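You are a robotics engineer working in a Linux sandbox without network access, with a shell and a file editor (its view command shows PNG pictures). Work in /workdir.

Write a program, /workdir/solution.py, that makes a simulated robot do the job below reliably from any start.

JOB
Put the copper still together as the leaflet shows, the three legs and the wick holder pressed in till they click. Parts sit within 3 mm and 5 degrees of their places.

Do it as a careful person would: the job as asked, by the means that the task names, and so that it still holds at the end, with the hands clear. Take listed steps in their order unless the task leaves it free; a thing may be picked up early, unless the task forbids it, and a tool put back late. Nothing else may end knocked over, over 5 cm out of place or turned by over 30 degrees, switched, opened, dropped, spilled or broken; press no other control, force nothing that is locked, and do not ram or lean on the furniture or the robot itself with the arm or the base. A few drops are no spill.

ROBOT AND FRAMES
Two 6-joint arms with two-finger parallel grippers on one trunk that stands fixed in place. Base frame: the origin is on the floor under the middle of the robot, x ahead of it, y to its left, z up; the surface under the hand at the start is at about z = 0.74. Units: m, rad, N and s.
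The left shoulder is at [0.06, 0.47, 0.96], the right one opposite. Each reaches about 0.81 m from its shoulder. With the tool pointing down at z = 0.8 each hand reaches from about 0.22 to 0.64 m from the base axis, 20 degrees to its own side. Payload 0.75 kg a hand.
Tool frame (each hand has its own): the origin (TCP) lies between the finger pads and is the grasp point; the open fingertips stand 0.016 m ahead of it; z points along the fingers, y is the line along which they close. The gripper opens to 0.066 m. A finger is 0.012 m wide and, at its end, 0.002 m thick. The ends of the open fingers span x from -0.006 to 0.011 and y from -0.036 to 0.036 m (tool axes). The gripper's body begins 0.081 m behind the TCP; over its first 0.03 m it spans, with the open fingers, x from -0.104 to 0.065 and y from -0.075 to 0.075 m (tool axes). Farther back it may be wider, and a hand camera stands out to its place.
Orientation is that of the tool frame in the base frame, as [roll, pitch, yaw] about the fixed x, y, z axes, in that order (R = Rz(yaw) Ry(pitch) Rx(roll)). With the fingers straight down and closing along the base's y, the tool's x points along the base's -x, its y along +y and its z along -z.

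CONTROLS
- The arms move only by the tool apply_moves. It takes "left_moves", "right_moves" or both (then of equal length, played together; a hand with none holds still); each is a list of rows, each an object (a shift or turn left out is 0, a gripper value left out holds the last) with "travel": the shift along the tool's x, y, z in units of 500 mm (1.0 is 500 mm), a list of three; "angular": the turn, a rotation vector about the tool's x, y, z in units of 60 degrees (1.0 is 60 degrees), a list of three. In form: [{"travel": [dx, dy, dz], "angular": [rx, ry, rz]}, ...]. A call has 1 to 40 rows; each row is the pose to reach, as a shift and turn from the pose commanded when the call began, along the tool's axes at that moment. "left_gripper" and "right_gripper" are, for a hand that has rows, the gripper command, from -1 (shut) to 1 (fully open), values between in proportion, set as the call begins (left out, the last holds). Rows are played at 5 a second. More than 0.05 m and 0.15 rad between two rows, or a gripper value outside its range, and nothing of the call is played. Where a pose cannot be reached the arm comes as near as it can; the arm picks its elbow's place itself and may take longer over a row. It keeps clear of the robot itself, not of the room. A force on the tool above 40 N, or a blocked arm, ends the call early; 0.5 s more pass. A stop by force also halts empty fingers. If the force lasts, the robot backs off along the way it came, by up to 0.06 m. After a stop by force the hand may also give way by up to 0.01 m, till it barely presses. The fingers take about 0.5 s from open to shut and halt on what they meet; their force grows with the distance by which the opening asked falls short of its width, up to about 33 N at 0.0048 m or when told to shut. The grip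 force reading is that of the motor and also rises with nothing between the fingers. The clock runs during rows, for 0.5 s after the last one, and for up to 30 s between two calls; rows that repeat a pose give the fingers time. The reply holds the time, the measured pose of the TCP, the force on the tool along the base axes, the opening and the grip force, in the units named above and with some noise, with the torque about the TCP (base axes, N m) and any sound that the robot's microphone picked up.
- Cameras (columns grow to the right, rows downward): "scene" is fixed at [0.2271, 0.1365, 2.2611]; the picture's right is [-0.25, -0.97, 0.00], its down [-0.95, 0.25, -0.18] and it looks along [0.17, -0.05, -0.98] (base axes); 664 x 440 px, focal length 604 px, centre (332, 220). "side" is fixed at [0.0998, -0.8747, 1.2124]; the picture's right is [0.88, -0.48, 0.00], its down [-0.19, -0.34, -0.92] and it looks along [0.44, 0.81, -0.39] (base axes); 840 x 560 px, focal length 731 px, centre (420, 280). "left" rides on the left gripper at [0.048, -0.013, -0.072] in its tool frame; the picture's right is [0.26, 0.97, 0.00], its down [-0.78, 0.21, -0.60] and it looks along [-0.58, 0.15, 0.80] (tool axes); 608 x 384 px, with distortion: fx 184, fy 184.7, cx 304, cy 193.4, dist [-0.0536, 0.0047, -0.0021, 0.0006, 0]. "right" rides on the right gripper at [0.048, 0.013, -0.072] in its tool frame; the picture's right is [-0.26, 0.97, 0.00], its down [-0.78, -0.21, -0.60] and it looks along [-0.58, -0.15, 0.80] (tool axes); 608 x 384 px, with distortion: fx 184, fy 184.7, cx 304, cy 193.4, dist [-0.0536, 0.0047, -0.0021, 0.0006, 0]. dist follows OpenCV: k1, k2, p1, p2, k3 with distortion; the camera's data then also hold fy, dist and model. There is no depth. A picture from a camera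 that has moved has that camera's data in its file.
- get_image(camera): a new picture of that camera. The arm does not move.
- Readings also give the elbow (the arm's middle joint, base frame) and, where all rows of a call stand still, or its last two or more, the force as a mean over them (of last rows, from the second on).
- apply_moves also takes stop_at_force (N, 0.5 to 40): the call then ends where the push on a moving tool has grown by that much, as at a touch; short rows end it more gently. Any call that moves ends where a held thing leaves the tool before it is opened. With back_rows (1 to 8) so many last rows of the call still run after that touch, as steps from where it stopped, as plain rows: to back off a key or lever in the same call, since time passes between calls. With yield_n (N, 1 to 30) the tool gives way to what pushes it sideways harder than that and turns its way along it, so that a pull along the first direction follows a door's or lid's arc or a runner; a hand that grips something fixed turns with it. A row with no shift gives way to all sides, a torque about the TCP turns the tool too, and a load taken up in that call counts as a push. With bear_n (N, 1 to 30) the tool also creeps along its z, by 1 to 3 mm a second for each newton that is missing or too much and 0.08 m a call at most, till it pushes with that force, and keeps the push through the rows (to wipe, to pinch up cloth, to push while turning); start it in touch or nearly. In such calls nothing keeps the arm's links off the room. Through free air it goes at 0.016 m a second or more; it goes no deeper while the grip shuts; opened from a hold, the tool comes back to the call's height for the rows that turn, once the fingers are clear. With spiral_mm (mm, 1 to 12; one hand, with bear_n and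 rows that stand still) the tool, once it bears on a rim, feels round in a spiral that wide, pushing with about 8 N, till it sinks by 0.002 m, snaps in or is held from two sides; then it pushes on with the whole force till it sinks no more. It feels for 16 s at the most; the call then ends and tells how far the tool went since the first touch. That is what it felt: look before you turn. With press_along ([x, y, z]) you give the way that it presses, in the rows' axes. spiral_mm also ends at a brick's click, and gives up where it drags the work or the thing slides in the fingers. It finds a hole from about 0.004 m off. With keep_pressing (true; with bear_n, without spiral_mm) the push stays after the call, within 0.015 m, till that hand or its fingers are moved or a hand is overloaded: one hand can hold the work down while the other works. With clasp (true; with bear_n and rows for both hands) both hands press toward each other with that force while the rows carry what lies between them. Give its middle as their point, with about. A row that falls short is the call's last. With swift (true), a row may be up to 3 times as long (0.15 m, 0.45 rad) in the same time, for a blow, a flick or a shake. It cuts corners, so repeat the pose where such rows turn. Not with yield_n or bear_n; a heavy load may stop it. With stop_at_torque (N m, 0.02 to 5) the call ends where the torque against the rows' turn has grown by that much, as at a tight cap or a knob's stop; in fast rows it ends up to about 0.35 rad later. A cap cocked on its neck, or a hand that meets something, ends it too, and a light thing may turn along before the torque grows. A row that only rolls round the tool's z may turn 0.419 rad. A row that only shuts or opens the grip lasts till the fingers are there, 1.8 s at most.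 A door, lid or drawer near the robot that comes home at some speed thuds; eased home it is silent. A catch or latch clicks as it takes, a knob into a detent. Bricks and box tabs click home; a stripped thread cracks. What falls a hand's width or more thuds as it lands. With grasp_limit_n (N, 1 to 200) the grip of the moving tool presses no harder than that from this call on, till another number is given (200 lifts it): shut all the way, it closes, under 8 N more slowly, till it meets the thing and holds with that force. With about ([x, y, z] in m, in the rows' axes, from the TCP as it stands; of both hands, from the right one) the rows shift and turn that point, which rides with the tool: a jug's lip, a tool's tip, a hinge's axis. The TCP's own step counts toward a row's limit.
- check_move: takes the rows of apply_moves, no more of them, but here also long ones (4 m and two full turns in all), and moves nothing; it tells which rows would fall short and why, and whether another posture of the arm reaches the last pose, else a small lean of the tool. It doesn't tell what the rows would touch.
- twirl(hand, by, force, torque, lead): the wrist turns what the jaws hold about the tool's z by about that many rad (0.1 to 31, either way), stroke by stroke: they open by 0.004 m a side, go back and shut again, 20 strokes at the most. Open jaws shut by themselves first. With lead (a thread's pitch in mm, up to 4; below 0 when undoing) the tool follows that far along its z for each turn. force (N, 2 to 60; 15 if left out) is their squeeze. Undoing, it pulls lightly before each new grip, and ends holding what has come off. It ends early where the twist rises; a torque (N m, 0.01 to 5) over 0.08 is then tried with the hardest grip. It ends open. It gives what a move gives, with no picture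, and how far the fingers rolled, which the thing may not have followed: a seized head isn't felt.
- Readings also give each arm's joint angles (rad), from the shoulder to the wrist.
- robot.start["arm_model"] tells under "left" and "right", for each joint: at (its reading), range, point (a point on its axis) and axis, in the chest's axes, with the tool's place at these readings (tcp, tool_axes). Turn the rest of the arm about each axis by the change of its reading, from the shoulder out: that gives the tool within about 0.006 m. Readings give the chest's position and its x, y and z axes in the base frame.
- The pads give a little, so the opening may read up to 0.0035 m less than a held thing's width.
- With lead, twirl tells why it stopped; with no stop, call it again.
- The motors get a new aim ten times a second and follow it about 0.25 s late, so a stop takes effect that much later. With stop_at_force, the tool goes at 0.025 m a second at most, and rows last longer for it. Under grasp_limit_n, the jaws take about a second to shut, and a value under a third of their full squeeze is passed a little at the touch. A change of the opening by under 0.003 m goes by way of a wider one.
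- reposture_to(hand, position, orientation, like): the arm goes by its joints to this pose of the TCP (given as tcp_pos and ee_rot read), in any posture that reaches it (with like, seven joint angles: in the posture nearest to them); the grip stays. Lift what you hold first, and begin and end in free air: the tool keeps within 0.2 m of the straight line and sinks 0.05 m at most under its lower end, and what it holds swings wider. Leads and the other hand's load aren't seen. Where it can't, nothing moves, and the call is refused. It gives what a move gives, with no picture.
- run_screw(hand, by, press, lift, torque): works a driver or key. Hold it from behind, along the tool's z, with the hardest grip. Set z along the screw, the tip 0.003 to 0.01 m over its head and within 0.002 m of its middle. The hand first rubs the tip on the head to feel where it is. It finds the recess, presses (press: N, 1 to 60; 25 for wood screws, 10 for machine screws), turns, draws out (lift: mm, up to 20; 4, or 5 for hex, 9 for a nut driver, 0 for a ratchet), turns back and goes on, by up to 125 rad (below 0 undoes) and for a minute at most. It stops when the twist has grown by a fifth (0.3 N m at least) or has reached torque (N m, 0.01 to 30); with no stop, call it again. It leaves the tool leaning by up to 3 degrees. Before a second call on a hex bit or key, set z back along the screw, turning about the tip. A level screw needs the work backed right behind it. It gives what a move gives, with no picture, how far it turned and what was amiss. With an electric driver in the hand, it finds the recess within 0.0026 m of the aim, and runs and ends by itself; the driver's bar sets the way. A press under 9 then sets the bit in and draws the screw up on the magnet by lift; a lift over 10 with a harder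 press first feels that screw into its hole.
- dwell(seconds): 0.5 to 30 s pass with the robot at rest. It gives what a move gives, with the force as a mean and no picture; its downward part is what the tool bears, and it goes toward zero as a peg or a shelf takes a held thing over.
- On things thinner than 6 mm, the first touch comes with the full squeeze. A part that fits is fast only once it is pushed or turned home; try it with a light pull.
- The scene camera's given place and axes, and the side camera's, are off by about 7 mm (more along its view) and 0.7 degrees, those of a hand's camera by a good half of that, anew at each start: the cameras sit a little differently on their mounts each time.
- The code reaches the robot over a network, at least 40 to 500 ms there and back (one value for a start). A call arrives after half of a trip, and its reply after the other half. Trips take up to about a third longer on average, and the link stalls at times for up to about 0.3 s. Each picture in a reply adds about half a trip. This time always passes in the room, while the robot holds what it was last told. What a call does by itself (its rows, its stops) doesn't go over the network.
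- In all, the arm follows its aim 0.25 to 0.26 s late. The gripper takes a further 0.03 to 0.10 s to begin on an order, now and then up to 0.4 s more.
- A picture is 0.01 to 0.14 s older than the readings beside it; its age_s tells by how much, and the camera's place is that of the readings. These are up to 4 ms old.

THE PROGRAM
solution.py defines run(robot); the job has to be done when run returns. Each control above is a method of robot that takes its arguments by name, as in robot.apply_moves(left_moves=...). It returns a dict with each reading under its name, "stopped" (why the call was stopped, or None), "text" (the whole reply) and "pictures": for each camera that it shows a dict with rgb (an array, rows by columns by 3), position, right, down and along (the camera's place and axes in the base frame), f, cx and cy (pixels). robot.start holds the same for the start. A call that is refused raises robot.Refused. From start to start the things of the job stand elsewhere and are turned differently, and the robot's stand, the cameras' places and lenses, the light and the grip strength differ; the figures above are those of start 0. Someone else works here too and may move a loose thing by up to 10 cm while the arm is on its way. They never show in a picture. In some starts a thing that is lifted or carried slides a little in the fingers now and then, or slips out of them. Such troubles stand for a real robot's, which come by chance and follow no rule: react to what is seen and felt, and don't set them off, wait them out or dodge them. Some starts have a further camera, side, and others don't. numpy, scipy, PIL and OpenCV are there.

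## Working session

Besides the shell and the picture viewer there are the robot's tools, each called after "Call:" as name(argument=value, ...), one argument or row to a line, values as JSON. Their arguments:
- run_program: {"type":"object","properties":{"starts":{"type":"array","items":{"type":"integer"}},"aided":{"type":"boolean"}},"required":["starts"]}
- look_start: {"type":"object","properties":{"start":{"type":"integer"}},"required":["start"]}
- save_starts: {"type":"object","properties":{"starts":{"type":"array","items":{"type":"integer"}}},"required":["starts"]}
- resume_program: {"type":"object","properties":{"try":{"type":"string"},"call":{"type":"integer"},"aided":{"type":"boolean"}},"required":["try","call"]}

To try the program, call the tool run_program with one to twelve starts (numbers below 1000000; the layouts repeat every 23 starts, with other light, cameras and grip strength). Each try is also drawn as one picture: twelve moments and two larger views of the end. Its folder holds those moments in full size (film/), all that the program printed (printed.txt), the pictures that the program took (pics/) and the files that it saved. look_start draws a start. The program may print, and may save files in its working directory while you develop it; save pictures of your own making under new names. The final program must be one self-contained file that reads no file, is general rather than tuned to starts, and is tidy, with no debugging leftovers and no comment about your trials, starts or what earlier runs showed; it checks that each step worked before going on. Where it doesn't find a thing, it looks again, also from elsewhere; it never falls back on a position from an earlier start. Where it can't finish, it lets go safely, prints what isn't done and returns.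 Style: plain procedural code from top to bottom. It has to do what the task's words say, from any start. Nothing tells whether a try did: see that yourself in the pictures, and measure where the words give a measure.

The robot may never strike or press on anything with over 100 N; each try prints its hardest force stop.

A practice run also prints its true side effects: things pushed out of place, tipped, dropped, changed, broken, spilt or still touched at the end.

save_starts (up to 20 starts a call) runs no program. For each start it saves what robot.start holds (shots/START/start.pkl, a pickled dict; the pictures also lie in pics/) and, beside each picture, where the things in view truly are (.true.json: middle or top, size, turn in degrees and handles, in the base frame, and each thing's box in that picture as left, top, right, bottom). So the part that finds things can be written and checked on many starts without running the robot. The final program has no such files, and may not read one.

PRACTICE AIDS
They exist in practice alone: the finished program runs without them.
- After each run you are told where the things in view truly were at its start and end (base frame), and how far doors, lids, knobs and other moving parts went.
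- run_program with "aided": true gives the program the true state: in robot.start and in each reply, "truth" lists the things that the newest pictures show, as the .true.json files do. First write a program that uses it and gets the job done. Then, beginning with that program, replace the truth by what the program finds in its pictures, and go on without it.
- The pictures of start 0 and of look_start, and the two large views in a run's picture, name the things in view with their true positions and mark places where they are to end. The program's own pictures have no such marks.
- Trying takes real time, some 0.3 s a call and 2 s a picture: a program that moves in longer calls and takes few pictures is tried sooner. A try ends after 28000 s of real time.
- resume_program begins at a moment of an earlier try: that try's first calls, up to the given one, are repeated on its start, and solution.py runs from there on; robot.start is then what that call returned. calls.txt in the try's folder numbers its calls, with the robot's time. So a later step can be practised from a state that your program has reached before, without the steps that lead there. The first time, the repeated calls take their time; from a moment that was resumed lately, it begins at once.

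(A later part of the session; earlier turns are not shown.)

```bash
cd /workdir; cat src/c_model.py src/d_fit.py
```

```text
# ---------------------------------------------------------------- the arm's geometry

HANDS = ('left', 'right')
SHOULDER = {'left': frame((0.06, 0.47, 0.96)), 'right': frame((0.06, -0.47, 0.96))}
UPPER_ARM, FOREARM, WRIST_TO_TCP = np.array([0.0595, 0, 0.3]), 0.3, 0.1998
LOWEST, HIGHEST = np.array([-2.9, -1.6, 0.5, -2.9, 0.2, -2.9]), np.array([2.9, 1.17, 2.9, 2.9, 2.12, 2.9])


def links(q):
    """Frames of the upper arm, forearm and tool, seen from the shoulder."""
    upper = about(2, q[..., 0]) @ about(1, q[..., 1])
    fore = upper @ frame(UPPER_ARM) @ about(1, q[..., 2])
    wrist = fore @ frame(Z * FOREARM) @ about(2, q[..., 3]) @ about(1, q[..., 4]) @ about(2, q[..., 5])
    return upper, fore, wrist @ frame(Z * WRIST_TO_TCP)


def joints_for(T):
    """Joint angles for tool poses seen from the shoulder, elbow up; not a number where out of reach."""
    wrist = T[..., :3, 3] - WRIST_TO_TCP * T[..., :3, 2]
    out, up, upper = np.hypot(wrist[..., 0], wrist[..., 1]), wrist[..., 2], np.linalg.norm(UPPER_ARM)
    crook = np.arctan2(UPPER_ARM[0], UPPER_ARM[2])
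    cosine = (out ** 2 + up ** 2 - upper ** 2 - FOREARM ** 2) / (2 * upper * FOREARM)
    bend = np.arccos(np.where(np.abs(cosine) < 1, cosine, np.nan))
    lift = np.arctan2(out, up) - np.arctan2(FOREARM * np.sin(bend), upper + FOREARM * np.cos(bend))
    M = about(1, -lift - bend) @ about(2, -heading(wrist)) @ T
    return np.stack([heading(wrist), lift - crook, bend + crook, np.arctan2(M[..., 1, 2], M[..., 0, 2]),
                     np.arccos(np.clip(M[..., 2, 2], -1, 1)), np.arctan2(M[..., 2, 1], -M[..., 2, 0])], -1)


def joint_twists(q):
    """The twist that each joint gives the tool, as columns, in the shoulder's frame."""
    upper, fore, tool = links(q)
    wrist = apply(fore, Z * FOREARM)
    axes = np.array([Z, upper[:3, 1], upper[:3, 1], fore[:3, 2], (fore @ about(2, q[3]))[:3, 1], tool[:3, 2]])
    return np.c_[cross(np.array([0 * Z, 0 * Z, fore[:3, 3], wrist, wrist, wrist]), axes), axes].T


# ---------------------------------------------------------------- what is believed
# Every thing, camera and arm has a pose in its parent's frame and six entries in one shared covariance.
# An arm is a chain: root, joints (with their offsets), flange, and the hand itself, whose pose is a passing error.

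POSE, PARENT, SLOT = {}, {}, {}
COV = np.zeros((6 * 38, 6 * 38))
JOINTS, OPENING = {}, {}


def enter(name, T, shifts, turns, parent=None):
    """Takes a thing into the model afresh, this uncertain (mm, degrees) along and about its own axes."""
    k = SLOT.setdefault(name, slice(6 * len(SLOT), 6 * len(SLOT) + 6))
    POSE[name], PARENT[name] = T, parent
    COV[k, :] = COV[:, k] = 0
    doubt(name, shifts, turns)


def doubt(name, shifts, turns):
    sigma = np.r_[np.ones(3) * shifts * MM, np.ones(3) * turns * DEG * [1, 1, name not in ROUND]]
    spreads = adjoint(frame(MIDDLE.get(name, 0))) * sigma
    COV[SLOT[name], SLOT[name]] += spreads @ spreads.T


def forget(name):
    POSE.pop(name, None)
    PARENT.pop(name, None)


def loosen(hand, way):
    """A hand's passing error fades, and a new one comes, as its joints go that far (rad)."""
    keep, k = np.exp(-way / 0.5), SLOT[hand]
    POSE[hand] = screw(keep * twist_of(POSE[hand]))
    COV[k, :] *= keep
    COV[:, k] *= keep
    doubt(hand, 0.4 * np.sqrt(1.02 - keep ** 2), 0.09 * np.sqrt(1.05 - keep ** 2))


def world(name, joints=None):
    if name is None:
        return EYE
    T = POSE[name]
    if T.ndim == 1:
        T = links((joints or JOINTS)[name.split()[0]] + T)[2]
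    return world(PARENT[name], joints) @ T


def centre(name):
    return apply(world(name), MIDDLE[name])


def basis(name, joints=None):
    """How the errors of the model move a thing: a twist in the world for each of them."""
    if name is None:
        return np.zeros((6, len(COV)))
    B = basis(PARENT[name], joints)
    if POSE[name].ndim == 1:
        B[:, SLOT[name]] = adjoint(world(PARENT[name])) @ joint_twists((joints or JOINTS)[name.split()[0]] + POSE[name])
    else:
        B[:, SLOT[name]] = adjoint(world(name, joints))
    return B


def correct(x):
    for name, T in POSE.items():
        POSE[name] = T + x[SLOT[name]] if T.ndim == 1 else T @ screw(x[SLOT[name]])


def hand_over(name, parent):
    """Lets a thing ride with another parent from now on."""
    T, F = world(name), np.eye(len(COV))
    F[SLOT[name]] = adjoint(inv(T)) @ (basis(name) - basis(parent))
    COV[:] = F @ COV @ F.T
    POSE[name], PARENT[name] = inv(world(parent)) @ T, parent


def rides_with(name, parent):
    return name is not None and (name == parent or rides_with(PARENT[name], parent))


def held(hand):
    return next((name for name in PARTS if PARENT.get(name) == hand), None)


def tool_at(hand, q):
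    return POSE[hand + ' root'] @ links(q + POSE[hand + ' joints'])[2] @ POSE[hand + ' flange'] @ POSE[hand]


def reach(hand, T):
    """The joint readings that truly put the tool at these poses."""
    return joints_for(inv(POSE[hand + ' root']) @ T @ inv(POSE[hand + ' flange'] @ POSE[hand])) - POSE[hand + ' joints']


def allowed(q):
    return np.all((q > LOWEST) & (q < HIGHEST), -1)


def other(hand):
    return HANDS[hand == 'left']


def things():
    return [name for name in POSE if name in SOLIDS]


def arm_bodies(hand, joints, opening):
    tool, (upper, fore, _) = world(hand, joints), POSE[hand + ' root'] @ np.array(links(joints[hand]))
    return {hand + ' finger': (FINGERS[1], tool @ frame(Y * opening / 2)), hand + ' thumb': (FINGERS[-1], tool @ frame(-Y * opening / 2)),
            hand + ' gripper': (GRIPPER, tool), hand + ' forearm': (LIMB, fore),
            hand + ' upper arm': (LIMB, upper @ frame(R=swing(Z, unit(UPPER_ARM))))}


def scenery(view):
    """All known bodies as they stood when a picture was taken."""
    bodies = {name: (SOLIDS[name], world(name, view['joints'])) for name in things()}
    for hand in HANDS:
        bodies.update(arm_bodies(hand, view['joints'], view['opening'][hand]))
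    return bodies


# ---------------------------------------------------------------- pictures

def camera_pose(picture):
    u, _, vt = np.linalg.svd(np.array([picture['right'], picture['down'], picture['along']], float).T)
    return frame(picture['position'], u @ vt)


def colour_bins(rgb):
    """The cell of each colour in a grid of two hues and brightness."""
    r, g, b = np.moveaxis(np.log(np.float32(rgb) + 12), -1, 0)
    cells = np.arcsinh(2.4 * (r - g)) / 0.12 + 8.5, np.arcsinh(2.1 * (g - b)) / 0.15 + 5.5, g / 0.3 - 7.8
    return np.ravel_multi_index([c.astype(np.int16) for c in cells], COLOUR_GRID, mode='clip').astype(np.int16)


def colour_shares(bins, blur):
    counts = np.bincount(bins.ravel(), minlength=np.prod(COLOUR_GRID)).reshape(COLOUR_GRID)
    return gaussian_filter(counts / bins.size, blur).ravel()


COLOUR_GRID = (28, 22, 12)
SHADES = np.array([colour_shares(colour_bins([list(bytes.fromhex(c)) for c in SWATCHES[stuff].split()]), 1.3) for stuff in SWATCHES])


def make_view(camera, picture):
    return dict(eye=camera + ' eye', joints=dict(JOINTS), opening=dict(OPENING), rgb=np.asarray(picture['rgb'], np.uint8),
                f=np.array([picture['f'], picture.get('fy', picture['f'])]), c=np.array([picture['cx'], picture['cy']]) - 0.5,
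                dist=np.array(picture.get('dist', np.zeros(5)), float), size=np.array(np.shape(picture['rgb'])[1::-1]))


def posed(view):
    """The view with its camera where the model now has it, its tones, and how each colour speaks for each material."""
    if 'tones' not in view:
        mix = np.array([[1 / 3, 1 / 3, 1 / 3], [1.3, -1.3, 0], [0, 0.8, -0.8]])
        view['tones'] = cv2.GaussianBlur(cv2.transform(view['rgb'].astype(np.float32), mix), (0, 0), 0.6)
        view['bins'] = colour_bins(view['rgb'])
        view['odds'] = np.zeros((NOTHING + 1, SHADES.shape[1]), np.float32)
        view['odds'][:len(SHADES)] = np.clip(np.log((SHADES + 3e-5) / (colour_shares(view['bins'], 0.8) + 1e-4)) / 3, -0.7, 1)
    return dict(view, T=world(view['eye'], view['joints']))


def project(view, P):
    P = apply(inv(view['T']), P)
    depth = np.maximum(P[..., 2], 1e-3)
    x, y = P[..., 0] / depth, P[..., 1] / depth
    k1, k2, p1, p2, k3 = view['dist']
    r = np.minimum(x * x + y * y, 9)
    grow = 1 + r * (k1 + r * (k2 + r * k3))
    return np.stack([x * grow + 2 * p1 * x * y + p2 * (r + 2 * x * x),
                     y * grow + p1 * (r + 2 * y * y) + 2 * p2 * x * y], -1) * view['f'] + view['c']


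def inside(view, uv, margin=3):
    return np.all((uv > margin) & (uv < view['size'] - 1 - margin), axis=-1)


def sample(image, uv):
    uv, how = uv.astype(np.float32), cv2.INTER_LINEAR if image.ndim == 3 else cv2.INTER_NEAREST
    return cv2.remap(image, uv[..., 0], uv[..., 1], how, borderMode=cv2.BORDER_REPLICATE)


def edges_of(body, eye, spacing):
    """A body's creases and outlines as seen from an eye: points, and the way across the edge at each."""
    solids, T = body
    points, tangents = [np.zeros((0, 3))], [np.zeros((0, 3))]
    for solid in solids:
        if solid['drawn']:
            S = T @ solid['place']
            p, t, _ = outline(solid, apply(inv(S), eye), spacing * max(np.linalg.norm(apply(T, solid['middle']) - eye), 0.06))
            points.append(apply(S, p))
            tangents.append(t @ S[:3, :3].T)
    P = np.vstack(points)
    side = cross(unit(P - eye), np.vstack(tangents))
    keep = np.linalg.norm(side, axis=1) > 0.25
    return P[keep], unit(side[keep])


def unhidden(bodies, eye, P, side, owner, pixel):
    """Which edge points an eye really sees, with pixels that wide (rad)."""
    ray, far = unit(P - eye), np.linalg.norm(P - eye, axis=1)
    rays = unit(np.vstack([ray - 0.8 * pixel * side, ray + 0.8 * pixel * side]))
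    depth, _, which = (a.reshape(2, -1) for a in cast(bodies, eye, rays))
    slack = 0.3 * MM + far * pixel
    return (depth.max(0) > far - slack) & np.any(which == owner, 0) & ~np.any((which != owner) & (depth < far - 3 * slack), 0)


def edges_in(view, bodies, names, spacing):
    """The edges of the named bodies that a view should show: points, pixels, normals in the picture and owners."""
    eye, pixel, order = view['T'][:3, 3], 1 / view['f'][0], list(bodies)
    found = [edges_of(bodies[name], eye, spacing * pixel) for name in names]
    owner = np.repeat([order.index(name) for name in names], [len(P) for P, _ in found])
    P, side = (np.vstack(a) for a in zip(*found))
    uv = project(view, P)
    keep = np.flatnonzero(inside(view, uv) & (unit(P - eye) @ view['T'][:3, 2] > 0.3))
    keep = keep[unhidden(bodies.values(), eye, P[keep], side[keep], owner[keep], pixel)]
    P, uv = P[keep], uv[keep]
    along = unit(project(view, P + 1e-4 * cross(side[keep], unit(P - eye))) - uv)
    return P, uv, along[:, ::-1] * [-1, 1], np.array(order)[owner[keep]]


def edge_peaks(view, uv, normal, width):
    """Across each edge sample, the places and strengths of the picture's edges."""
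    step = 0.5 if width < 7 else 1.0
    offsets = np.arange(-width - 2 * step, width + 2.1 * step, step)
    normal = normal[:, None]
    line = uv[:, None] + offsets[:, None] * normal
    before, on, after = (sample(view['tones'], line + k * normal[..., ::-1] * [-1, 1]) for k in (-1.2, 0, 1.2))
    mean = (before + on + after) / 3
    across = np.sum((mean[:, 2:] - mean[:, :-2]) ** 2, -1) / (2 * step) ** 2
    skew = np.sum((after - before)[:, 1:-1] ** 2, -1) / 2.4 ** 2
    g = np.sqrt(across)
    a, b, c = g[:, :-2], g[:, 1:-1], g[:, 2:]
    strength = np.where((b > a) & (b >= c), (across / (across + 6 * skew + 30))[:, 1:-1], 0)
    place = offsets[2:-2] + step * np.clip((c - a) / (2 * (2 * b - a - c) + 1e-6), -0.5, 0.5)
    best = np.argsort(-strength, 1)[:, :5]
    return np.take_along_axis(place, best, 1), np.take_along_axis(strength, best, 1)


def in_sight(view, bodies, name):
    """Whether a body may be in a view, and large enough there to be of use."""
    if name not in SOLIDS:
        return view['eye'].split()[0] == name.split()[0]
    to = apply(bodies[name][1], MIDDLE[name]) - view['T'][:3, 3]
    far = np.linalg.norm(to)
    half = np.arctan(np.linalg.norm(view['size'] / view['f']) / 2) + 0.1
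    return SIZE[name] / far * view['f'][0] > 5 and angle(to, view['T'][:3, 2]) < half + np.arcsin(min(1, SIZE[name] / far))


def fit(views, names, widths=(6, 3), x=None):
    """Finds the errors of the model that lay the named bodies' edges on the edges in the pictures. Changes nothing."""
    x = np.zeros(len(COV)) if x is None else x
    kept, result = dict(POSE), dict(x=0 * x, score=-np.inf, count={}, match={}, pairs=[])
    for width in widths:
        correct(x)
        pairs, rows, twists, peaks = [], [], [], []
        for view in map(posed, views):
            bodies = scenery(view)
            seen = [name for name in names if in_sight(view, bodies, name)]
            if not seen:
                continue
            P, uv, normal, owner = edges_in(view, bodies, seen, 2.5 if width < 7 else 4)
            if len(P) == 0:
                continue
            slope = np.stack([np.sum((project(view, P + 1e-5 * e) - uv) * normal, 1) for e in np.eye(3)], 1) * 1e5
            place, strength = edge_peaks(view, uv, normal, width)
            eye = basis(view['eye'], view['joints'])
            for name in np.unique(owner):
                k = owner == name
                pairs.append((str(name), view['eye'], int(k.sum())))
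                rows.append(np.c_[slope[k], cross(P[k], slope[k])])
                twists.append(basis(name if name in SOLIDS else name.split()[0], view['joints']) - eye)
                peaks.append((place[k], strength[k]))
        POSE.update(kept)
        if not pairs:
            return result
        counts = np.array([count for _, _, count in pairs])
        first, pair = np.cumsum(counts) - counts, np.repeat(np.arange(len(pairs)), counts)
        G, B = np.vstack(rows), np.vstack(twists)
        place, strength = (np.vstack(a) for a in zip(*peaks))
        S, before = B @ COV @ B.T, B @ x
        place = place + np.sum(G * before.reshape(-1, 6)[pair], 1)[:, None]
        # Neighbouring samples err together, so each body counts as only so many of them.
        worth = (1 / (4 + counts / 30))[pair]
        y = before
        for sigma in np.geomspace(width / 2.2, max(0.55, width / 6), 8):
            like = strength * np.exp(-0.5 * ((place - np.sum(G * y.reshape(-1, 6)[pair], 1)[:, None]) / sigma) ** 2)
            share = like / (like.sum(1, keepdims=True) + 0.15) * (worth / sigma ** 2)[:, None]
            H = block_diag(*np.add.reduceat(G[:, :, None] * (G * share.sum(1)[:, None])[:, None], first))
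            g = np.add.reduceat(G * np.sum(share * place, 1)[:, None], first).ravel()
            pull = np.linalg.solve(np.eye(len(S)) + H @ S, g)
            y = y + 1.3 * (S @ pull - y)
        x = COV @ B.T @ pull
    hit = np.max(strength * np.exp(-0.5 * ((place - np.sum(G * (S @ pull).reshape(-1, 6)[pair], 1)[:, None]) / 0.8) ** 2), 1)
    owner = np.array([name for name, _, _ in pairs])[pair]
    return dict(x=x, B=B, S=S, H=H, g=g, pairs=pairs, hits=np.add.reduceat(hit, first) / counts,
                count={str(name): int(np.sum(owner == name)) for name in np.unique(owner)},
                match={str(name): float(hit[owner == name].mean()) for name in np.unique(owner)},
                score=float(np.sum(worth * np.log((hit + 0.15) / 0.35)) - pull @ S @ pull / 2))


def best_fit(views, names, tries, widths):
    """The best of several fits, begun at errors drawn from the model's own uncertainty."""
    values, vectors = np.linalg.eigh(COV)
    draws = np.random.default_rng(0).normal(size=(tries, len(COV))) * np.sqrt(np.maximum(values, 0)) @ vectors.T
    draws[0] = 0
    return max((fit(views, names, widths, x) for x in draws), key=lambda result: result['score'])


def accept(result, least=0.25):
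    """Takes a fit into the model, leaving out the bodies whose edges were not found."""
    if result['pairs']:
        use = np.repeat([hit > least and count > 7 for hit, (_, _, count) in zip(result['hits'], result['pairs'])], 6)
        H, gain = result['H'] * use, COV @ result['B'].T
        solve = np.linalg.inv(np.eye(len(H)) + H @ result['S'])
        correct(gain @ solve @ (result['g'] * use))
        COV[:] -= gain @ solve @ H @ gain.T
        COV[:] = (COV + COV.T) / 2
    return result
```

```bash
cd /workdir; cat src/e_find.py
```

```text
# ---------------------------------------------------------------- searching pictures for a thing
# A picture is unrolled round the plumb line through its camera. A thing then looks the same all along a row,
# so one template for each row and attitude scores every place on the table.

BENCH = np.stack(np.meshgrid(np.arange(0.22, 0.86, 0.0035), np.arange(-0.68, 0.68, 0.0035)), -1).reshape(-1, 2)
DIRECTIONS, EDGE_POINTS, COLOUR_POINTS = 8, 48, 16
TEMPLATES = {}


def unroll(view, masks):
    """A view's evidence for edges of each direction and for each material, by angle from the plumb line and bearing."""
    view = posed(view)
    eye, step = view['T'][:3, 3], 1 / view['f'][0]
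    widest = min(1.2, np.arctan((np.linalg.norm(BENCH - eye[:2], axis=1).max() + 0.1) / (eye[2] - TABLE)))
    rows, columns = 4 * int(widest / step / 4), 4 * int(np.pi / 2 * 0.75 * np.sin(widest) / step)
    down, bearing = np.arange(-2, rows + 4, 4)[:, None, None] * step, np.arange(-2.5, columns + 4, 4) * 2 * np.pi / columns
    rays = np.sin(down) * level(bearing) - np.cos(down) * Z
    bodies = [body for name, body in scenery(view).items() if name not in SOLIDS or name in masks]
    hidden = np.isfinite(cast(bodies, eye, rays.reshape(-1, 3))[0]).reshape(rays.shape[:2]) | (rays @ view['T'][:3, 2] < 0.35)
    grid = cv2.resize(np.dstack([project(view, eye + rays), hidden]).astype(np.float32), None, fx=4, fy=4)[4:-4, 4:-4]
    shown = inside(view, grid[..., :2]) & (grid[..., 2] == 0)
    tones = sample(view['tones'], grid)
    a = cv2.Sobel(tones, -1, 0, 1, scale=1 / 8)
    b = cv2.Sobel(tones, -1, 1, 0) * np.float32(step * columns / 16 / np.pi / np.sin((np.arange(rows) + 0.5) * step))[:, None, None]
    aa, ab, bb = (np.einsum('ijk,ijk->ij', u, v) for u, v in ((a, a), (a, b), (b, b)))
    edges = []
    for turn in np.arange(DIRECTIONS) * np.pi / DIRECTIONS:
        c, s = np.float32([np.cos(turn), np.sin(turn)])
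        across = c * c * aa + 2 * c * s * ab + s * s * bb
        edges.append(cv2.dilate(across / (across + 6 * (aa + bb - across) + 25), np.ones((3, 3))))
    clutter = 0.3 + 0.6 * cv2.blur(sum(edges) / DIRECTIONS, (15, 15))
    bins, maps = sample(view['bins'], grid), np.zeros((2, DIRECTIONS + NOTHING + 1, rows + 1, columns), np.int8)
    for k in range(DIRECTIONS + len(SHADES)):
        layer = 60 * (np.log((edges[k] + 0.12) / clutter) if k < DIRECTIONS else view['odds'][k - DIRECTIONS][bins]) * shown
        maps[0, k, :-1], maps[1, k, :-1] = np.tile(layer[:, ::2], 2), np.tile(layer[:, 1::2], 2)
    return dict(eye=eye, step=step, columns=columns, shown=shown, maps=np.lib.stride_tricks.sliding_window_view(maps, columns // 2, 3))


def template(name, tilt, yaw, down, far):
    """Edge points and coloured points about a thing's middle, as seen from that angle off the plumb line along +x."""
    key = (name, round(tilt, 2), round(yaw, 2), round(down, 2), round(far, 2))
    if key not in TEMPLATES:
        body = SOLIDS[name], about(2, yaw) @ about(0, tilt) @ frame(-MIDDLE[name])
        eye = far * (np.cos(down) * Z - np.sin(down) * X)
        P, side = edges_of(body, eye, SIZE[name] / 14 / far)
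        keep = np.flatnonzero(unhidden([body], eye, P, side, 0, 1.2 * MM / far))
        length = len(keep) * SIZE[name] / 14
        keep = keep[np.linspace(0, len(keep) - 1, EDGE_POINTS).astype(int)]
        k = np.arange(120) + 0.5
        spots = SIZE[name] * np.sqrt(k / 120)[:, None] * level(k * 2.4) @ swing(Z, unit(eye)).T
        depth, stuff, _ = cast([body], eye, unit(spots - eye))
        hit = np.flatnonzero(np.isfinite(depth))
        hit = hit[np.linspace(0, 0.9 * (len(hit) - 1), COLOUR_POINTS).astype(int)]
        TEMPLATES[key] = np.vstack([P[keep], eye + unit(spots - eye)[hit] * depth[hit, None]]), side[keep], stuff[hit], length
    return TEMPLATES[key]


def add_scores(scores, name, sheet, tilt, places):
    """Adds one view's evidence for a thing with its middle at each place, for each of its turns about the upright."""
    step, columns, turns, to = sheet['step'], sheet['columns'], len(scores), places - sheet['eye']
    row = np.round(np.arctan2(np.hypot(to[:, 0], to[:, 1]), -to[:, 2]) / (2 * step)).astype(int)
    column = np.round(heading(to) / (4 * np.pi) * columns).astype(int) % (columns // 2)
    last = len(sheet['shown'])
    seen = np.flatnonzero((2 * row < last) & sheet['shown'][np.minimum(2 * row, last - 1), 2 * column])
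    if len(seen) == 0:
        return
    rows, index = np.unique(row[seen], return_inverse=True)
    down = rows * 2 * step
    far = -np.mean(to[seen, 2]) / np.cos(down)
    sights, sight = np.unique(np.c_[np.round(down / 0.17) * 0.17, 2 ** np.round(np.log2(far))], axis=0, return_inverse=True)
    middles = (far[:, None] * (np.sin(down)[:, None] * X - np.cos(down)[:, None] * Z))[:, None]
    ahead = np.round(heading(to[seen]) / (2 * np.pi) * turns).astype(int)
    for turn in range(turns):
        yaw = 2 * np.pi * turn / turns
        near = round(yaw / np.pi * 6) * np.pi / 6
        P, side, stuff, length = (np.array(a)[sight] for a in zip(*[template(name, tilt, near, *s) for s in sights]))
        R = rot(Z * (yaw - near))
        P, side = unit(P @ R.T + middles), side @ R.T
        round_way = level(heading(P[:, :EDGE_POINTS]) + np.pi / 2)
        across = np.arctan2(np.sum(side * round_way, 2), np.sum(side * cross(P[:, :EDGE_POINTS], round_way), 2))
        layer = np.c_[np.round(across / np.pi * DIRECTIONS).astype(int) % DIRECTIONS, DIRECTIONS + stuff]
        shift = np.round(heading(P) / (2 * np.pi) * columns).astype(int) % columns
        found = sheet['maps'][shift % 2, layer, np.minimum(np.arccos(-P[..., 2]) / step, last).astype(int), shift // 2]
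        total = found[:, :EDGE_POINTS].sum(1, np.int16) + found[:, EDGE_POINTS:].sum(1, np.int16) * (EDGE_POINTS // COLOUR_POINTS)
        count = length / far / step / 2.5
        scores[(turn + ahead) % turns, seen] += total[index, column[seen]] * (count / (4 + count / 30) / 60 / EDGE_POINTS)[index]


def ground(xy):
    """The height of the table, or of the tray or base that lies there."""
    height = np.full(np.shape(xy)[:-1], TABLE)
    for name in ('left tray', 'right tray', 'base'):
        if name in POSE:
            corner, T = SOLIDS[name][0]['P'].max(0), world(name)
            height[np.all(np.abs((xy - T[:2, 3]) @ T[:2, :2]) < corner[:2], -1)] = TABLE + corner[2]
    return height


def rest_height(name, tilt):
    """How high a thing's middle is when it rests on a flat face with that tilt."""
    return -np.min((SKIN[name] - MIDDLE[name]) @ about(0, tilt)[2, :3])


def other_rests(name):
    """The tilts at which a part can lie, from the sides of its section's hull."""
    if name not in ROUND:
        return {'bracket': [np.pi], 'pipe': [np.pi / 2, -np.pi / 2]}.get(name, [])
    section = np.vstack([solid['P'] for solid in SOLIDS[name]])
    section = section[ConvexHull(section).vertices]
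    sides = np.roll(section, -1, 0) - section
    tilts = []
    for side in sides[np.argsort(-np.linalg.norm(sides, axis=1))]:
        if np.linalg.norm(side) > 6 * MM and heading(side) > 0.5 and all(abs(heading(side) - t) > 0.3 for t in tilts):
            tilts.append(heading(side))
    return tilts


def proposals(name, sheets, tilt, spots, count):
    """The likeliest poses of a thing with that tilt, among some spots on the bench."""
    floor = np.full(len(spots), TABLE) if name not in PARTS else ground(spots)
    places = np.c_[spots, floor + (rest_height(name, tilt) if name in PARTS else MIDDLE[name][2])]
    swept = SIZE[name] * (np.sin(tilt) if name in ROUND else 1)
    turns = max(1, int(2 * np.pi * swept / (0.008 if name in PARTS else 0.011)))
    scores = np.zeros((turns, len(places)), np.float32)
    for sheet in sheets:
        add_scores(scores, name, sheet, tilt, places)
    best, found = scores.max(0), []
    for _ in range(count):
        k = best.argmax()
        yaw = 2 * np.pi * scores[:, k].argmax() / turns
        found.append((float(best[k]), frame(places[k]) @ about(2, yaw) @ about(0, tilt) @ frame(-MIDDLE[name])))
        best[np.linalg.norm(spots - spots[k], axis=1) < 0.02] = -np.inf
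    return found


def colour_evidence(views, name):
    """How far the colours in the views speak for a thing at its pose in the model."""
    total = 0.0
    for view in map(posed, views):
        bodies, eye = scenery(view), view['T'][:3, 3]
        if in_sight(view, bodies, name):
            P = apply(bodies[name][1], SKIN[name][::max(1, len(SKIN[name]) // 80)] * 0.9 + MIDDLE[name] * 0.1)
            uv, rays = project(view, P), unit(P - eye)
            depth, stuff, _ = cast([bodies.pop(name)], eye, rays)
            beyond, behind, _ = cast(bodies.values(), eye, rays)
            seen = (depth < beyond) & inside(view, uv) & (rays @ view['T'][:3, 2] > 0.3)
            odds = view['odds'][:, sample(view['bins'], uv[None])[0]]
            gain = np.choose(stuff, odds) - np.maximum(np.choose(behind, odds), 0)
            count = 3 * seen.mean() * SIZE[name] / np.linalg.norm(P[0] - eye) * view['f'][0]
            total += gain[seen].sum() / max(1, seen.sum()) * count / (4 + count / 30)
    return total


def try_pose(name, T, views):
    """Fits a thing to the views from a guess. Gives the evidence for it, the share of its edges found and its pose."""
    enter(name, T, *((4, 6) if name in PARTS else ((5, 5, 0.2), (0.05, 0.05, 2))))
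    result = fit(views, [name], (7, 4, 3))
    POSE[name] = T = T @ screw(result['x'][SLOT[name]])
    evidence = result['score'] + colour_evidence(views, name)
    forget(name)
    return evidence, result['match'].get(name, 0), T


def vacant(name, spots):
    """The spots where a thing could be without cutting into a known one."""
    for known in things():
        if known in ROUND:
            girth = 0.02 if known in LEGS else 0.6 * (SIZE[known] + min(SIZE[name], 0.03))
            spots = spots[np.linalg.norm(spots - centre(known)[:2], axis=1) > girth]
    return spots


def search(name, views, sheets, spots, thorough=False):
    """Looks for a thing among some spots, upright and in every way it can lean or lie. Gives the best of try_pose."""
    forget(name)
    spots, guesses = vacant(name, spots), []
    if len(spots):
        found = proposals(name, sheets, 0, spots, 4)
        if name in PARTS:
            near = [np.linalg.norm(spots - apply(T, MIDDLE[name])[:2], axis=1) < 0.02 for _, T in found]
            for tilt in [0.28] * (name in ROUND) + other_rests(name):
                found += proposals(name, sheets, tilt, spots if thorough else spots[np.any(near, 0)], 2)
        found.sort(key=lambda proposal: -proposal[0])
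        guesses += [T for score, T in found[:5] if score > 0.55 * found[0][0]]
    return max((try_pose(name, T, views) for T in guesses), key=lambda trial: trial[0], default=(0, 0, None))


def recognise(name, views, sheets, spots, guesses=()):
    """Takes a thing into the model where the views show it, trying some guesses first. Gives the likeliest pose."""
    best = max((try_pose(name, T, views) for T in guesses), key=lambda trial: trial[0], default=(0, 0, None))
    for thorough in (False, True):
        if best[0] < 20 or best[1] < 0.4:
            best = max(best, search(name, views, sheets, spots, thorough), key=lambda trial: trial[0])
    trace('recognise', name, round(best[0]), round(best[1], 2))
    if best[0] > 8 and best[1] > 0.3:
        enter(name, best[2], *((2, 3) if name in PARTS else ((3, 3, 0.2), (0.05, 0.05, 1))))
        accept(fit(views, [name], (3,)))
    return best[2]
```

```bash
cd /workdir; cat src/f_plan.py
```

```text
# ---------------------------------------------------------------- room to move

CELL, CORNER, MARGINS = 0.002, np.array([-0.14, -0.9]), np.float32([2, 6, 10, 18, 34]) * np.float32(MM)
FINGER_SKIN = np.vstack([skin(FINGERS[1][:1], 0.006), skin(FINGERS[1][1:2], 0.012)])
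GRIPPER_SKIN, LIMB_SKIN, TRUNK_SKIN = skin(GRIPPER + HOUSING, 0.016), skin(LIMB, 0.03), skin(TRUNK, 0.004)
HOME = {'left': np.array([-0.5, -0.6, 2.05, 0, 1.4, 0]), 'right': np.array([0.5, -0.6, 2.05, 0, 1.4, 0])}


def hand_skin(opening, load=None):
    """Points on the gripper, and on what it holds, in the tool's frame."""
    finger = FINGER_SKIN + Y * opening / 2
    carried = [apply(POSE[load], skin(SOLIDS[load], 0.008))] if load else []
    return np.vstack([finger, finger * [1, -1, 1], GRIPPER_SKIN, *carried])


def arm_skin(hand, q, points):
    fore = POSE[hand + ' root'] @ links(q)[1]
    return np.concatenate([apply(tool_at(hand, q), points), apply(fore, LIMB_SKIN)], -2)


def cells(P):
    i, j = np.moveaxis(((P[..., :2] - CORNER) / CELL).astype(int), -1, 0)
    return np.clip(i, 0, 599), np.clip(j, 0, 899)


def heights(without=(), arm=None, postures=()):
    """Maps of how high everything stands, each widened by one of the margins. An arm may count too, in some postures."""
    top, disc = np.full((600, 900), TABLE, np.float32), cv2.getStructuringElement(cv2.MORPH_ELLIPSE, (5, 5))
    for q in postures:
        upper = POSE[arm + ' root'] @ links(q)[0] @ frame(R=swing(Z, unit(UPPER_ARM)))
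        P = np.vstack([arm_skin(arm, q, hand_skin(0.066, held(arm))), apply(upper, LIMB_SKIN)])
        np.maximum.at(top, cells(P), np.float32(P[:, 2] + 0.01))
    top = cv2.dilate(top, np.ones((15, 15)))
    standing = [name for name in things() if name not in without and PARENT[name] not in HANDS]
    P = np.vstack([TRUNK_SKIN] + [apply(world(name), SKIN[name]) for name in standing])
    np.maximum.at(top, cells(P), np.float32(P[:, 2]))
    maps = [cv2.dilate(top, np.ones((3, 3)))]
    for growth in np.diff(MARGINS):
        maps.append(cv2.dilate(maps[-1], disc, iterations=round(growth / 2 / CELL)))
    return cv2.merge(maps)


def clearance(maps, hand, q, points):
    """For each posture, how far the arm stays above or beside all that is in the maps."""
    gaps = [np.zeros(0)]
    for k in range(0, len(q), 50):
        P = arm_skin(hand, q[k:k + 50], points)
        room = np.minimum(np.float32(P[..., 2:]) - maps[cells(P)], MARGINS)
        gaps.append(np.maximum.reduce(list(np.moveaxis(room, -1, 0))).min(1))
    return np.concatenate(gaps)


def strain(q):
    """How awkward postures are: twisted, stretched or near a limit."""
    tight = np.maximum(0, 1 - np.minimum(q - LOWEST, HIGHEST - q) / [0.3, 0.1, 0.4, 0.5, 0.3, 0.4])
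    return np.where(allowed(q), (q[..., 3] / 1.6) ** 2 + (q[..., 5] / 2.2) ** 2 + 2 * np.sum(tight ** 2, -1), np.inf)


def stride(hand, q):
    """The length of each step between postures, with turns counted at 0.3 m."""
    T = tool_at(hand, q)
    turn = np.arccos(np.clip((np.sum(T[1:, :3, :3] * T[:-1, :3, :3], (1, 2)) - 1) / 2, -1, 1))
    return np.maximum(np.linalg.norm(np.diff(T[:, :3, 3], axis=0), axis=1), 0.3 * turn)


def raised(hand, q, rise):
    """A posture that much higher up, drawn in where the arm doesn't reach straight above."""
    T = frame(Z * rise) @ tool_at(hand, q)
    up = reach(hand, T)
    if allowed(up):
        return up
    return np.clip(q - np.eye(6)[1] * rise / np.linalg.norm((T - SHOULDER[hand])[:2, 3]), LOWEST, HIGHEST)


def find_way(hand, goal):
    """Postures along a free way to a goal, spaced by the room there is; None if there is no such way."""
    maps = heights((), other(hand), [JOINTS[other(hand)]])
    start, points = JOINTS[hand], hand_skin(OPENING[hand], held(hand))
    ends = clearance(maps, hand, np.array([start, goal]), points)
    ways = []
    for first in (0, 0.04, 0.09, 0.16, 0.25):
        for last in (0, 0.04, 0.09, 0.16, 0.25):
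            a, b = raised(hand, start, first), raised(hand, goal, last)
            drawn_in = np.r_[(a + b)[:1] / 2, HOME[hand][1:3], (a + b)[3:] / 2]
            for via in ([], [raised(hand, (a + b) / 2, 0.08)], [drawn_in], [np.r_[a[:1], drawn_in[1:]], np.r_[b[:1], drawn_in[1:]]]):
                corners = np.array([start, a, *via, b, goal])
                ways.append((np.abs(np.diff(corners, axis=0)) @ [0.5, 0.5, 0.4, 0.15, 0.2, 0.1], corners))
    best = 0.45, None
    for lengths, corners in sorted(ways, key=lambda way: way[0].sum()):
        leg, u = spread(np.ceil(lengths / 0.02 + 1e-6).astype(int))
        q = np.vstack([start, corners[leg] + u[:, None] * np.diff(corners, axis=0)[leg], goal])
        T, gap = tool_at(hand, q)[:, :3, 3], clearance(maps, hand, q, points)
        need = np.min([end + 0.25 * np.linalg.norm(T - T[k], axis=1) for end, k in zip(ends, (0, -1))], 0)
        room = np.min((gap + 0.006) / np.clip(need + 0.006, 0.006, 0.04) + (gap >= need - 0.001))
        if room > best[0]:
            best = room, (q, gap)
        if room > 0.99:
            break
    if best[1] is None:
        return None
    q, gap = best[1]
    rows = np.r_[0, np.cumsum(stride(hand, q) / np.clip(np.minimum(gap[1:], gap[:-1]) + 0.004, 0.012, 0.036) + 1e-6)]
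    at_rows = rows[-1] * (1 - (1 - np.linspace(0, 1, int(rows[-1] * 1.15) + 3)[1:]) ** 1.15)
    return np.stack([np.interp(at_rows, rows, column) for column in q.T], 1)


# ---------------------------------------------------------------- where to look from

def lookouts(hand, point, fars, downs, maps):
    """Postures that show a point clear of the fingers: joints, camera places, how good each is."""
    far, down, bearing, roll = (a.ravel() for a in np.meshgrid(fars, np.radians(downs), np.arange(24) * 15 * DEG, [-0.7, 0, 0.7]))
    T = frame(point) @ about(2, bearing) @ about(1, np.pi - down) @ about(2, roll)
    T[:, :3, 3] -= far[:, None] * T[:, :3, 2]
    q = reach(hand, T @ inv(frame(POSE[hand + ' eye'][:3, 3], rot(-16 * DEG * Y))))
    q, eyes = q[allowed(q)], T[allowed(q), :3, 3]
    gap = clearance(maps, hand, q, hand_skin(0.066, held(hand)))
    merit = 60 * gap - strain(q) - 0.3 * np.abs(q - JOINTS[hand]).max(1)
    return q[gap > 0.017], eyes[gap > 0.017], merit[gap > 0.017]


def visible(bodies, points, eyes):
    """The share of some points that each eye sees."""
    return np.mean([cast(bodies, p, unit(eyes - p))[0] > np.linalg.norm(eyes - p, axis=1) for p in points], 0)


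# ---------------------------------------------------------------- how to hold a part

PINCH = np.array([3.0, 0, 9]) * MM
LEANS = np.radians([0, 10, -10, 20, -20, 30, -30, 40, -40, 47, -47, 55, -55, 65, -65, 78, -78, 90, -90])


def grips_at(site, width, turns=(0,), leans=LEANS, cost=0.0):
    """Tool poses that pinch a part across the z axis of a site, each with the part's width there and a cost."""
    return [(site @ about(2, turn * DEG) @ about(1, np.pi - lean) @ frame(-PINCH), width * MM,
             cost + 2 * (site[2, :3] @ rot(Z * turn * DEG) @ [np.sin(lean), 0, -np.cos(lean)] + 1))
            for turn in turns for lean in leans]


def clear_of(name, grip):
    """Whether the fingers, opened a little, and the gripper's body stay off the part they are to hold."""
    P = apply(grip[0], hand_skin(min(0.066, grip[1] + 0.005)))
    return all(distance(solid, apply(inv(solid['place']), P)).min() > 0.0005 for solid in SOLIDS[name] if solid['hides'])


TUBE = frame(np.array([-8, 0, 47.6]) * MM, rot(Y * 99.6 * DEG))
GRIPS = {'burner': grips_at(at(z=19), 48), 'wick holder': grips_at(at(z=14.5), 23.6),
         **{leg: grips_at(at(z=66), 16) for leg in LEGS},
         'ring': sum((grips_at(at(yaw=a) @ at(43.5, 0, 4), 21, (90, -90), LEANS[:11]) for a in (0, 30, 60)), []),
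         'pot': grips_at(at(z=63), 56.8), 'grid': grips_at(at(z=23), 14), 'column': grips_at(at(z=33), 56.8),
         'onion head': grips_at(at(z=50), 19), 'bottle': grips_at(at(z=29), 36) + grips_at(at(z=57), 17.6, cost=0.3),
         'funnel': grips_at(at(z=34), 38),
         'bracket': grips_at(at(0, 52, 21), 21.8, (0, 180)) + grips_at(at(0, 52, 21), 21.8, (90, -90), cost=0.3),
         'cooling pot': grips_at(at(z=65), 57.4), 'coil': grips_at(at(z=82), 19),
         'pipe': grips_at(TUBE, 11.4, range(0, 360, 15), np.radians([90, 70, 110, 50, 130, -90, -70, -110, -50, -130])),
         'thermometer': grips_at(at(z=21), 30)}
GRIPS = {name: [np.array(column) for column in zip(*[grip for grip in grips if clear_of(name, grip)])] for name, grips in GRIPS.items()}


def likenesses(name):
    """The turns about its own z that leave a part as it is."""
    count = 36 if name in ROUND else 3 if name == 'ring' else 1
    return about(2, np.arange(count) * 2 * np.pi / count)


def way_out(T):
    """The way up from a grip that keeps a part between the fingers."""
    return unit(Z - T[..., 2:3, 1] * T[..., :3, 1])


def grip_merits(hand, T, opening, maps, rise=0.05):
    """How good tool poses are for coming down to from that high; minus infinity where they won't do."""
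    merit, above = np.full(len(T), -np.inf), T.copy()
    above[:, :3, 3] += rise * way_out(T)
    q, over = reach(hand, T), reach(hand, above)
    cost = np.maximum(strain(q), strain(over)) + 10 * (np.abs(q - over).max(1) > 0.8)
    k = np.flatnonzero(cost < 6)
    k = k[np.argsort(cost[k])][:150]
    gap = np.minimum(*(clearance(maps, hand, p[k], hand_skin(opening)) for p in (q, (q + over) / 2)))
    merit[k] = np.where(gap > 0.0019, -cost[k] - 0.01 / np.maximum(gap, 0.002), -np.inf)
    return merit


def opening_for(width):
    return min(0.066, width + 0.016)


def grip_table(hand, name, pose, maps):
    """For each grip of a part at a pose: how good it is at best, and the tool's pose in the part's frame for that."""
    poses, widths, _ = GRIPS[name]
    G = likenesses(name) @ poses[:, None]
    T = pose @ G
    merit = np.full(G.shape[:2], -np.inf)
    for rows in np.array_split(np.arange(len(G)), len(G) if name in ROUND else len(G) // 40 + 1):
        k = (T[rows, :, 2, 2] < 0.1)
        if k.any():
            part = np.full(k.shape, -np.inf)
            part[k] = grip_merits(hand, T[rows][k], opening_for(widths[rows[0]]), maps)
            merit[rows] = part
    return merit.max(1), G[np.arange(len(G)), merit.argmax(1)]


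def best_carry(name, start, goal, maps):
    """The best hand and grip to take a part from one pose to another: merit, hand, tool in the part's frame, width."""
    choices = [(-np.inf, None, None, None)]
    for hand in HANDS:
        merit, G = grip_table(hand, name, start, maps)
        if np.isfinite(merit.max()):
            merit = merit + grip_table(hand, name, goal, maps)[0] - GRIPS[name][2]
            choices.append((merit.max(), hand, G[merit.argmax()], GRIPS[name][1][merit.argmax()]))
    return max(choices, key=lambda choice: choice[0])


# ---------------------------------------------------------------- the leaflet's steps: what each part sits on, where, how deep

STEPS = {'burner': ('base', at(*POT_AXIS, 16), 6.2), 'wick holder': ('burner', at(z=29.8), 8.2),
         **{leg: ('base', at(*POT_AXIS + hole, 10), 12.2) for leg, hole in zip(LEGS, LEG_HOLES)},
         'ring': ('base', at(*POT_AXIS, 88), 9), 'pot': ('ring', at(z=-1), 6), 'grid': ('pot', at(z=55), 15),
         'column': ('pot', at(z=60.5), 9.5), 'onion head': ('column', at(z=35.6), 10.4),
         'bottle': ('base', at(*COOLER_AXIS, 16), 6.2), 'funnel': ('bottle', at(z=46), 14),
         'bracket': ('base', at(*COOLER_AXIS, 141.3), 32.7), 'cooling pot': ('bracket', at(z=-36.7), 44.3),
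         'coil': ('cooling pot', at(z=11.8), 66), 'pipe': ('base', at(7.5, -4, 200), 9.7),
         'thermometer': ('pipe', at(-72.5, 0, 55.9), 13.9)}


def seat(name):
    return world(STEPS[name][0]) @ STEPS[name][1]
```

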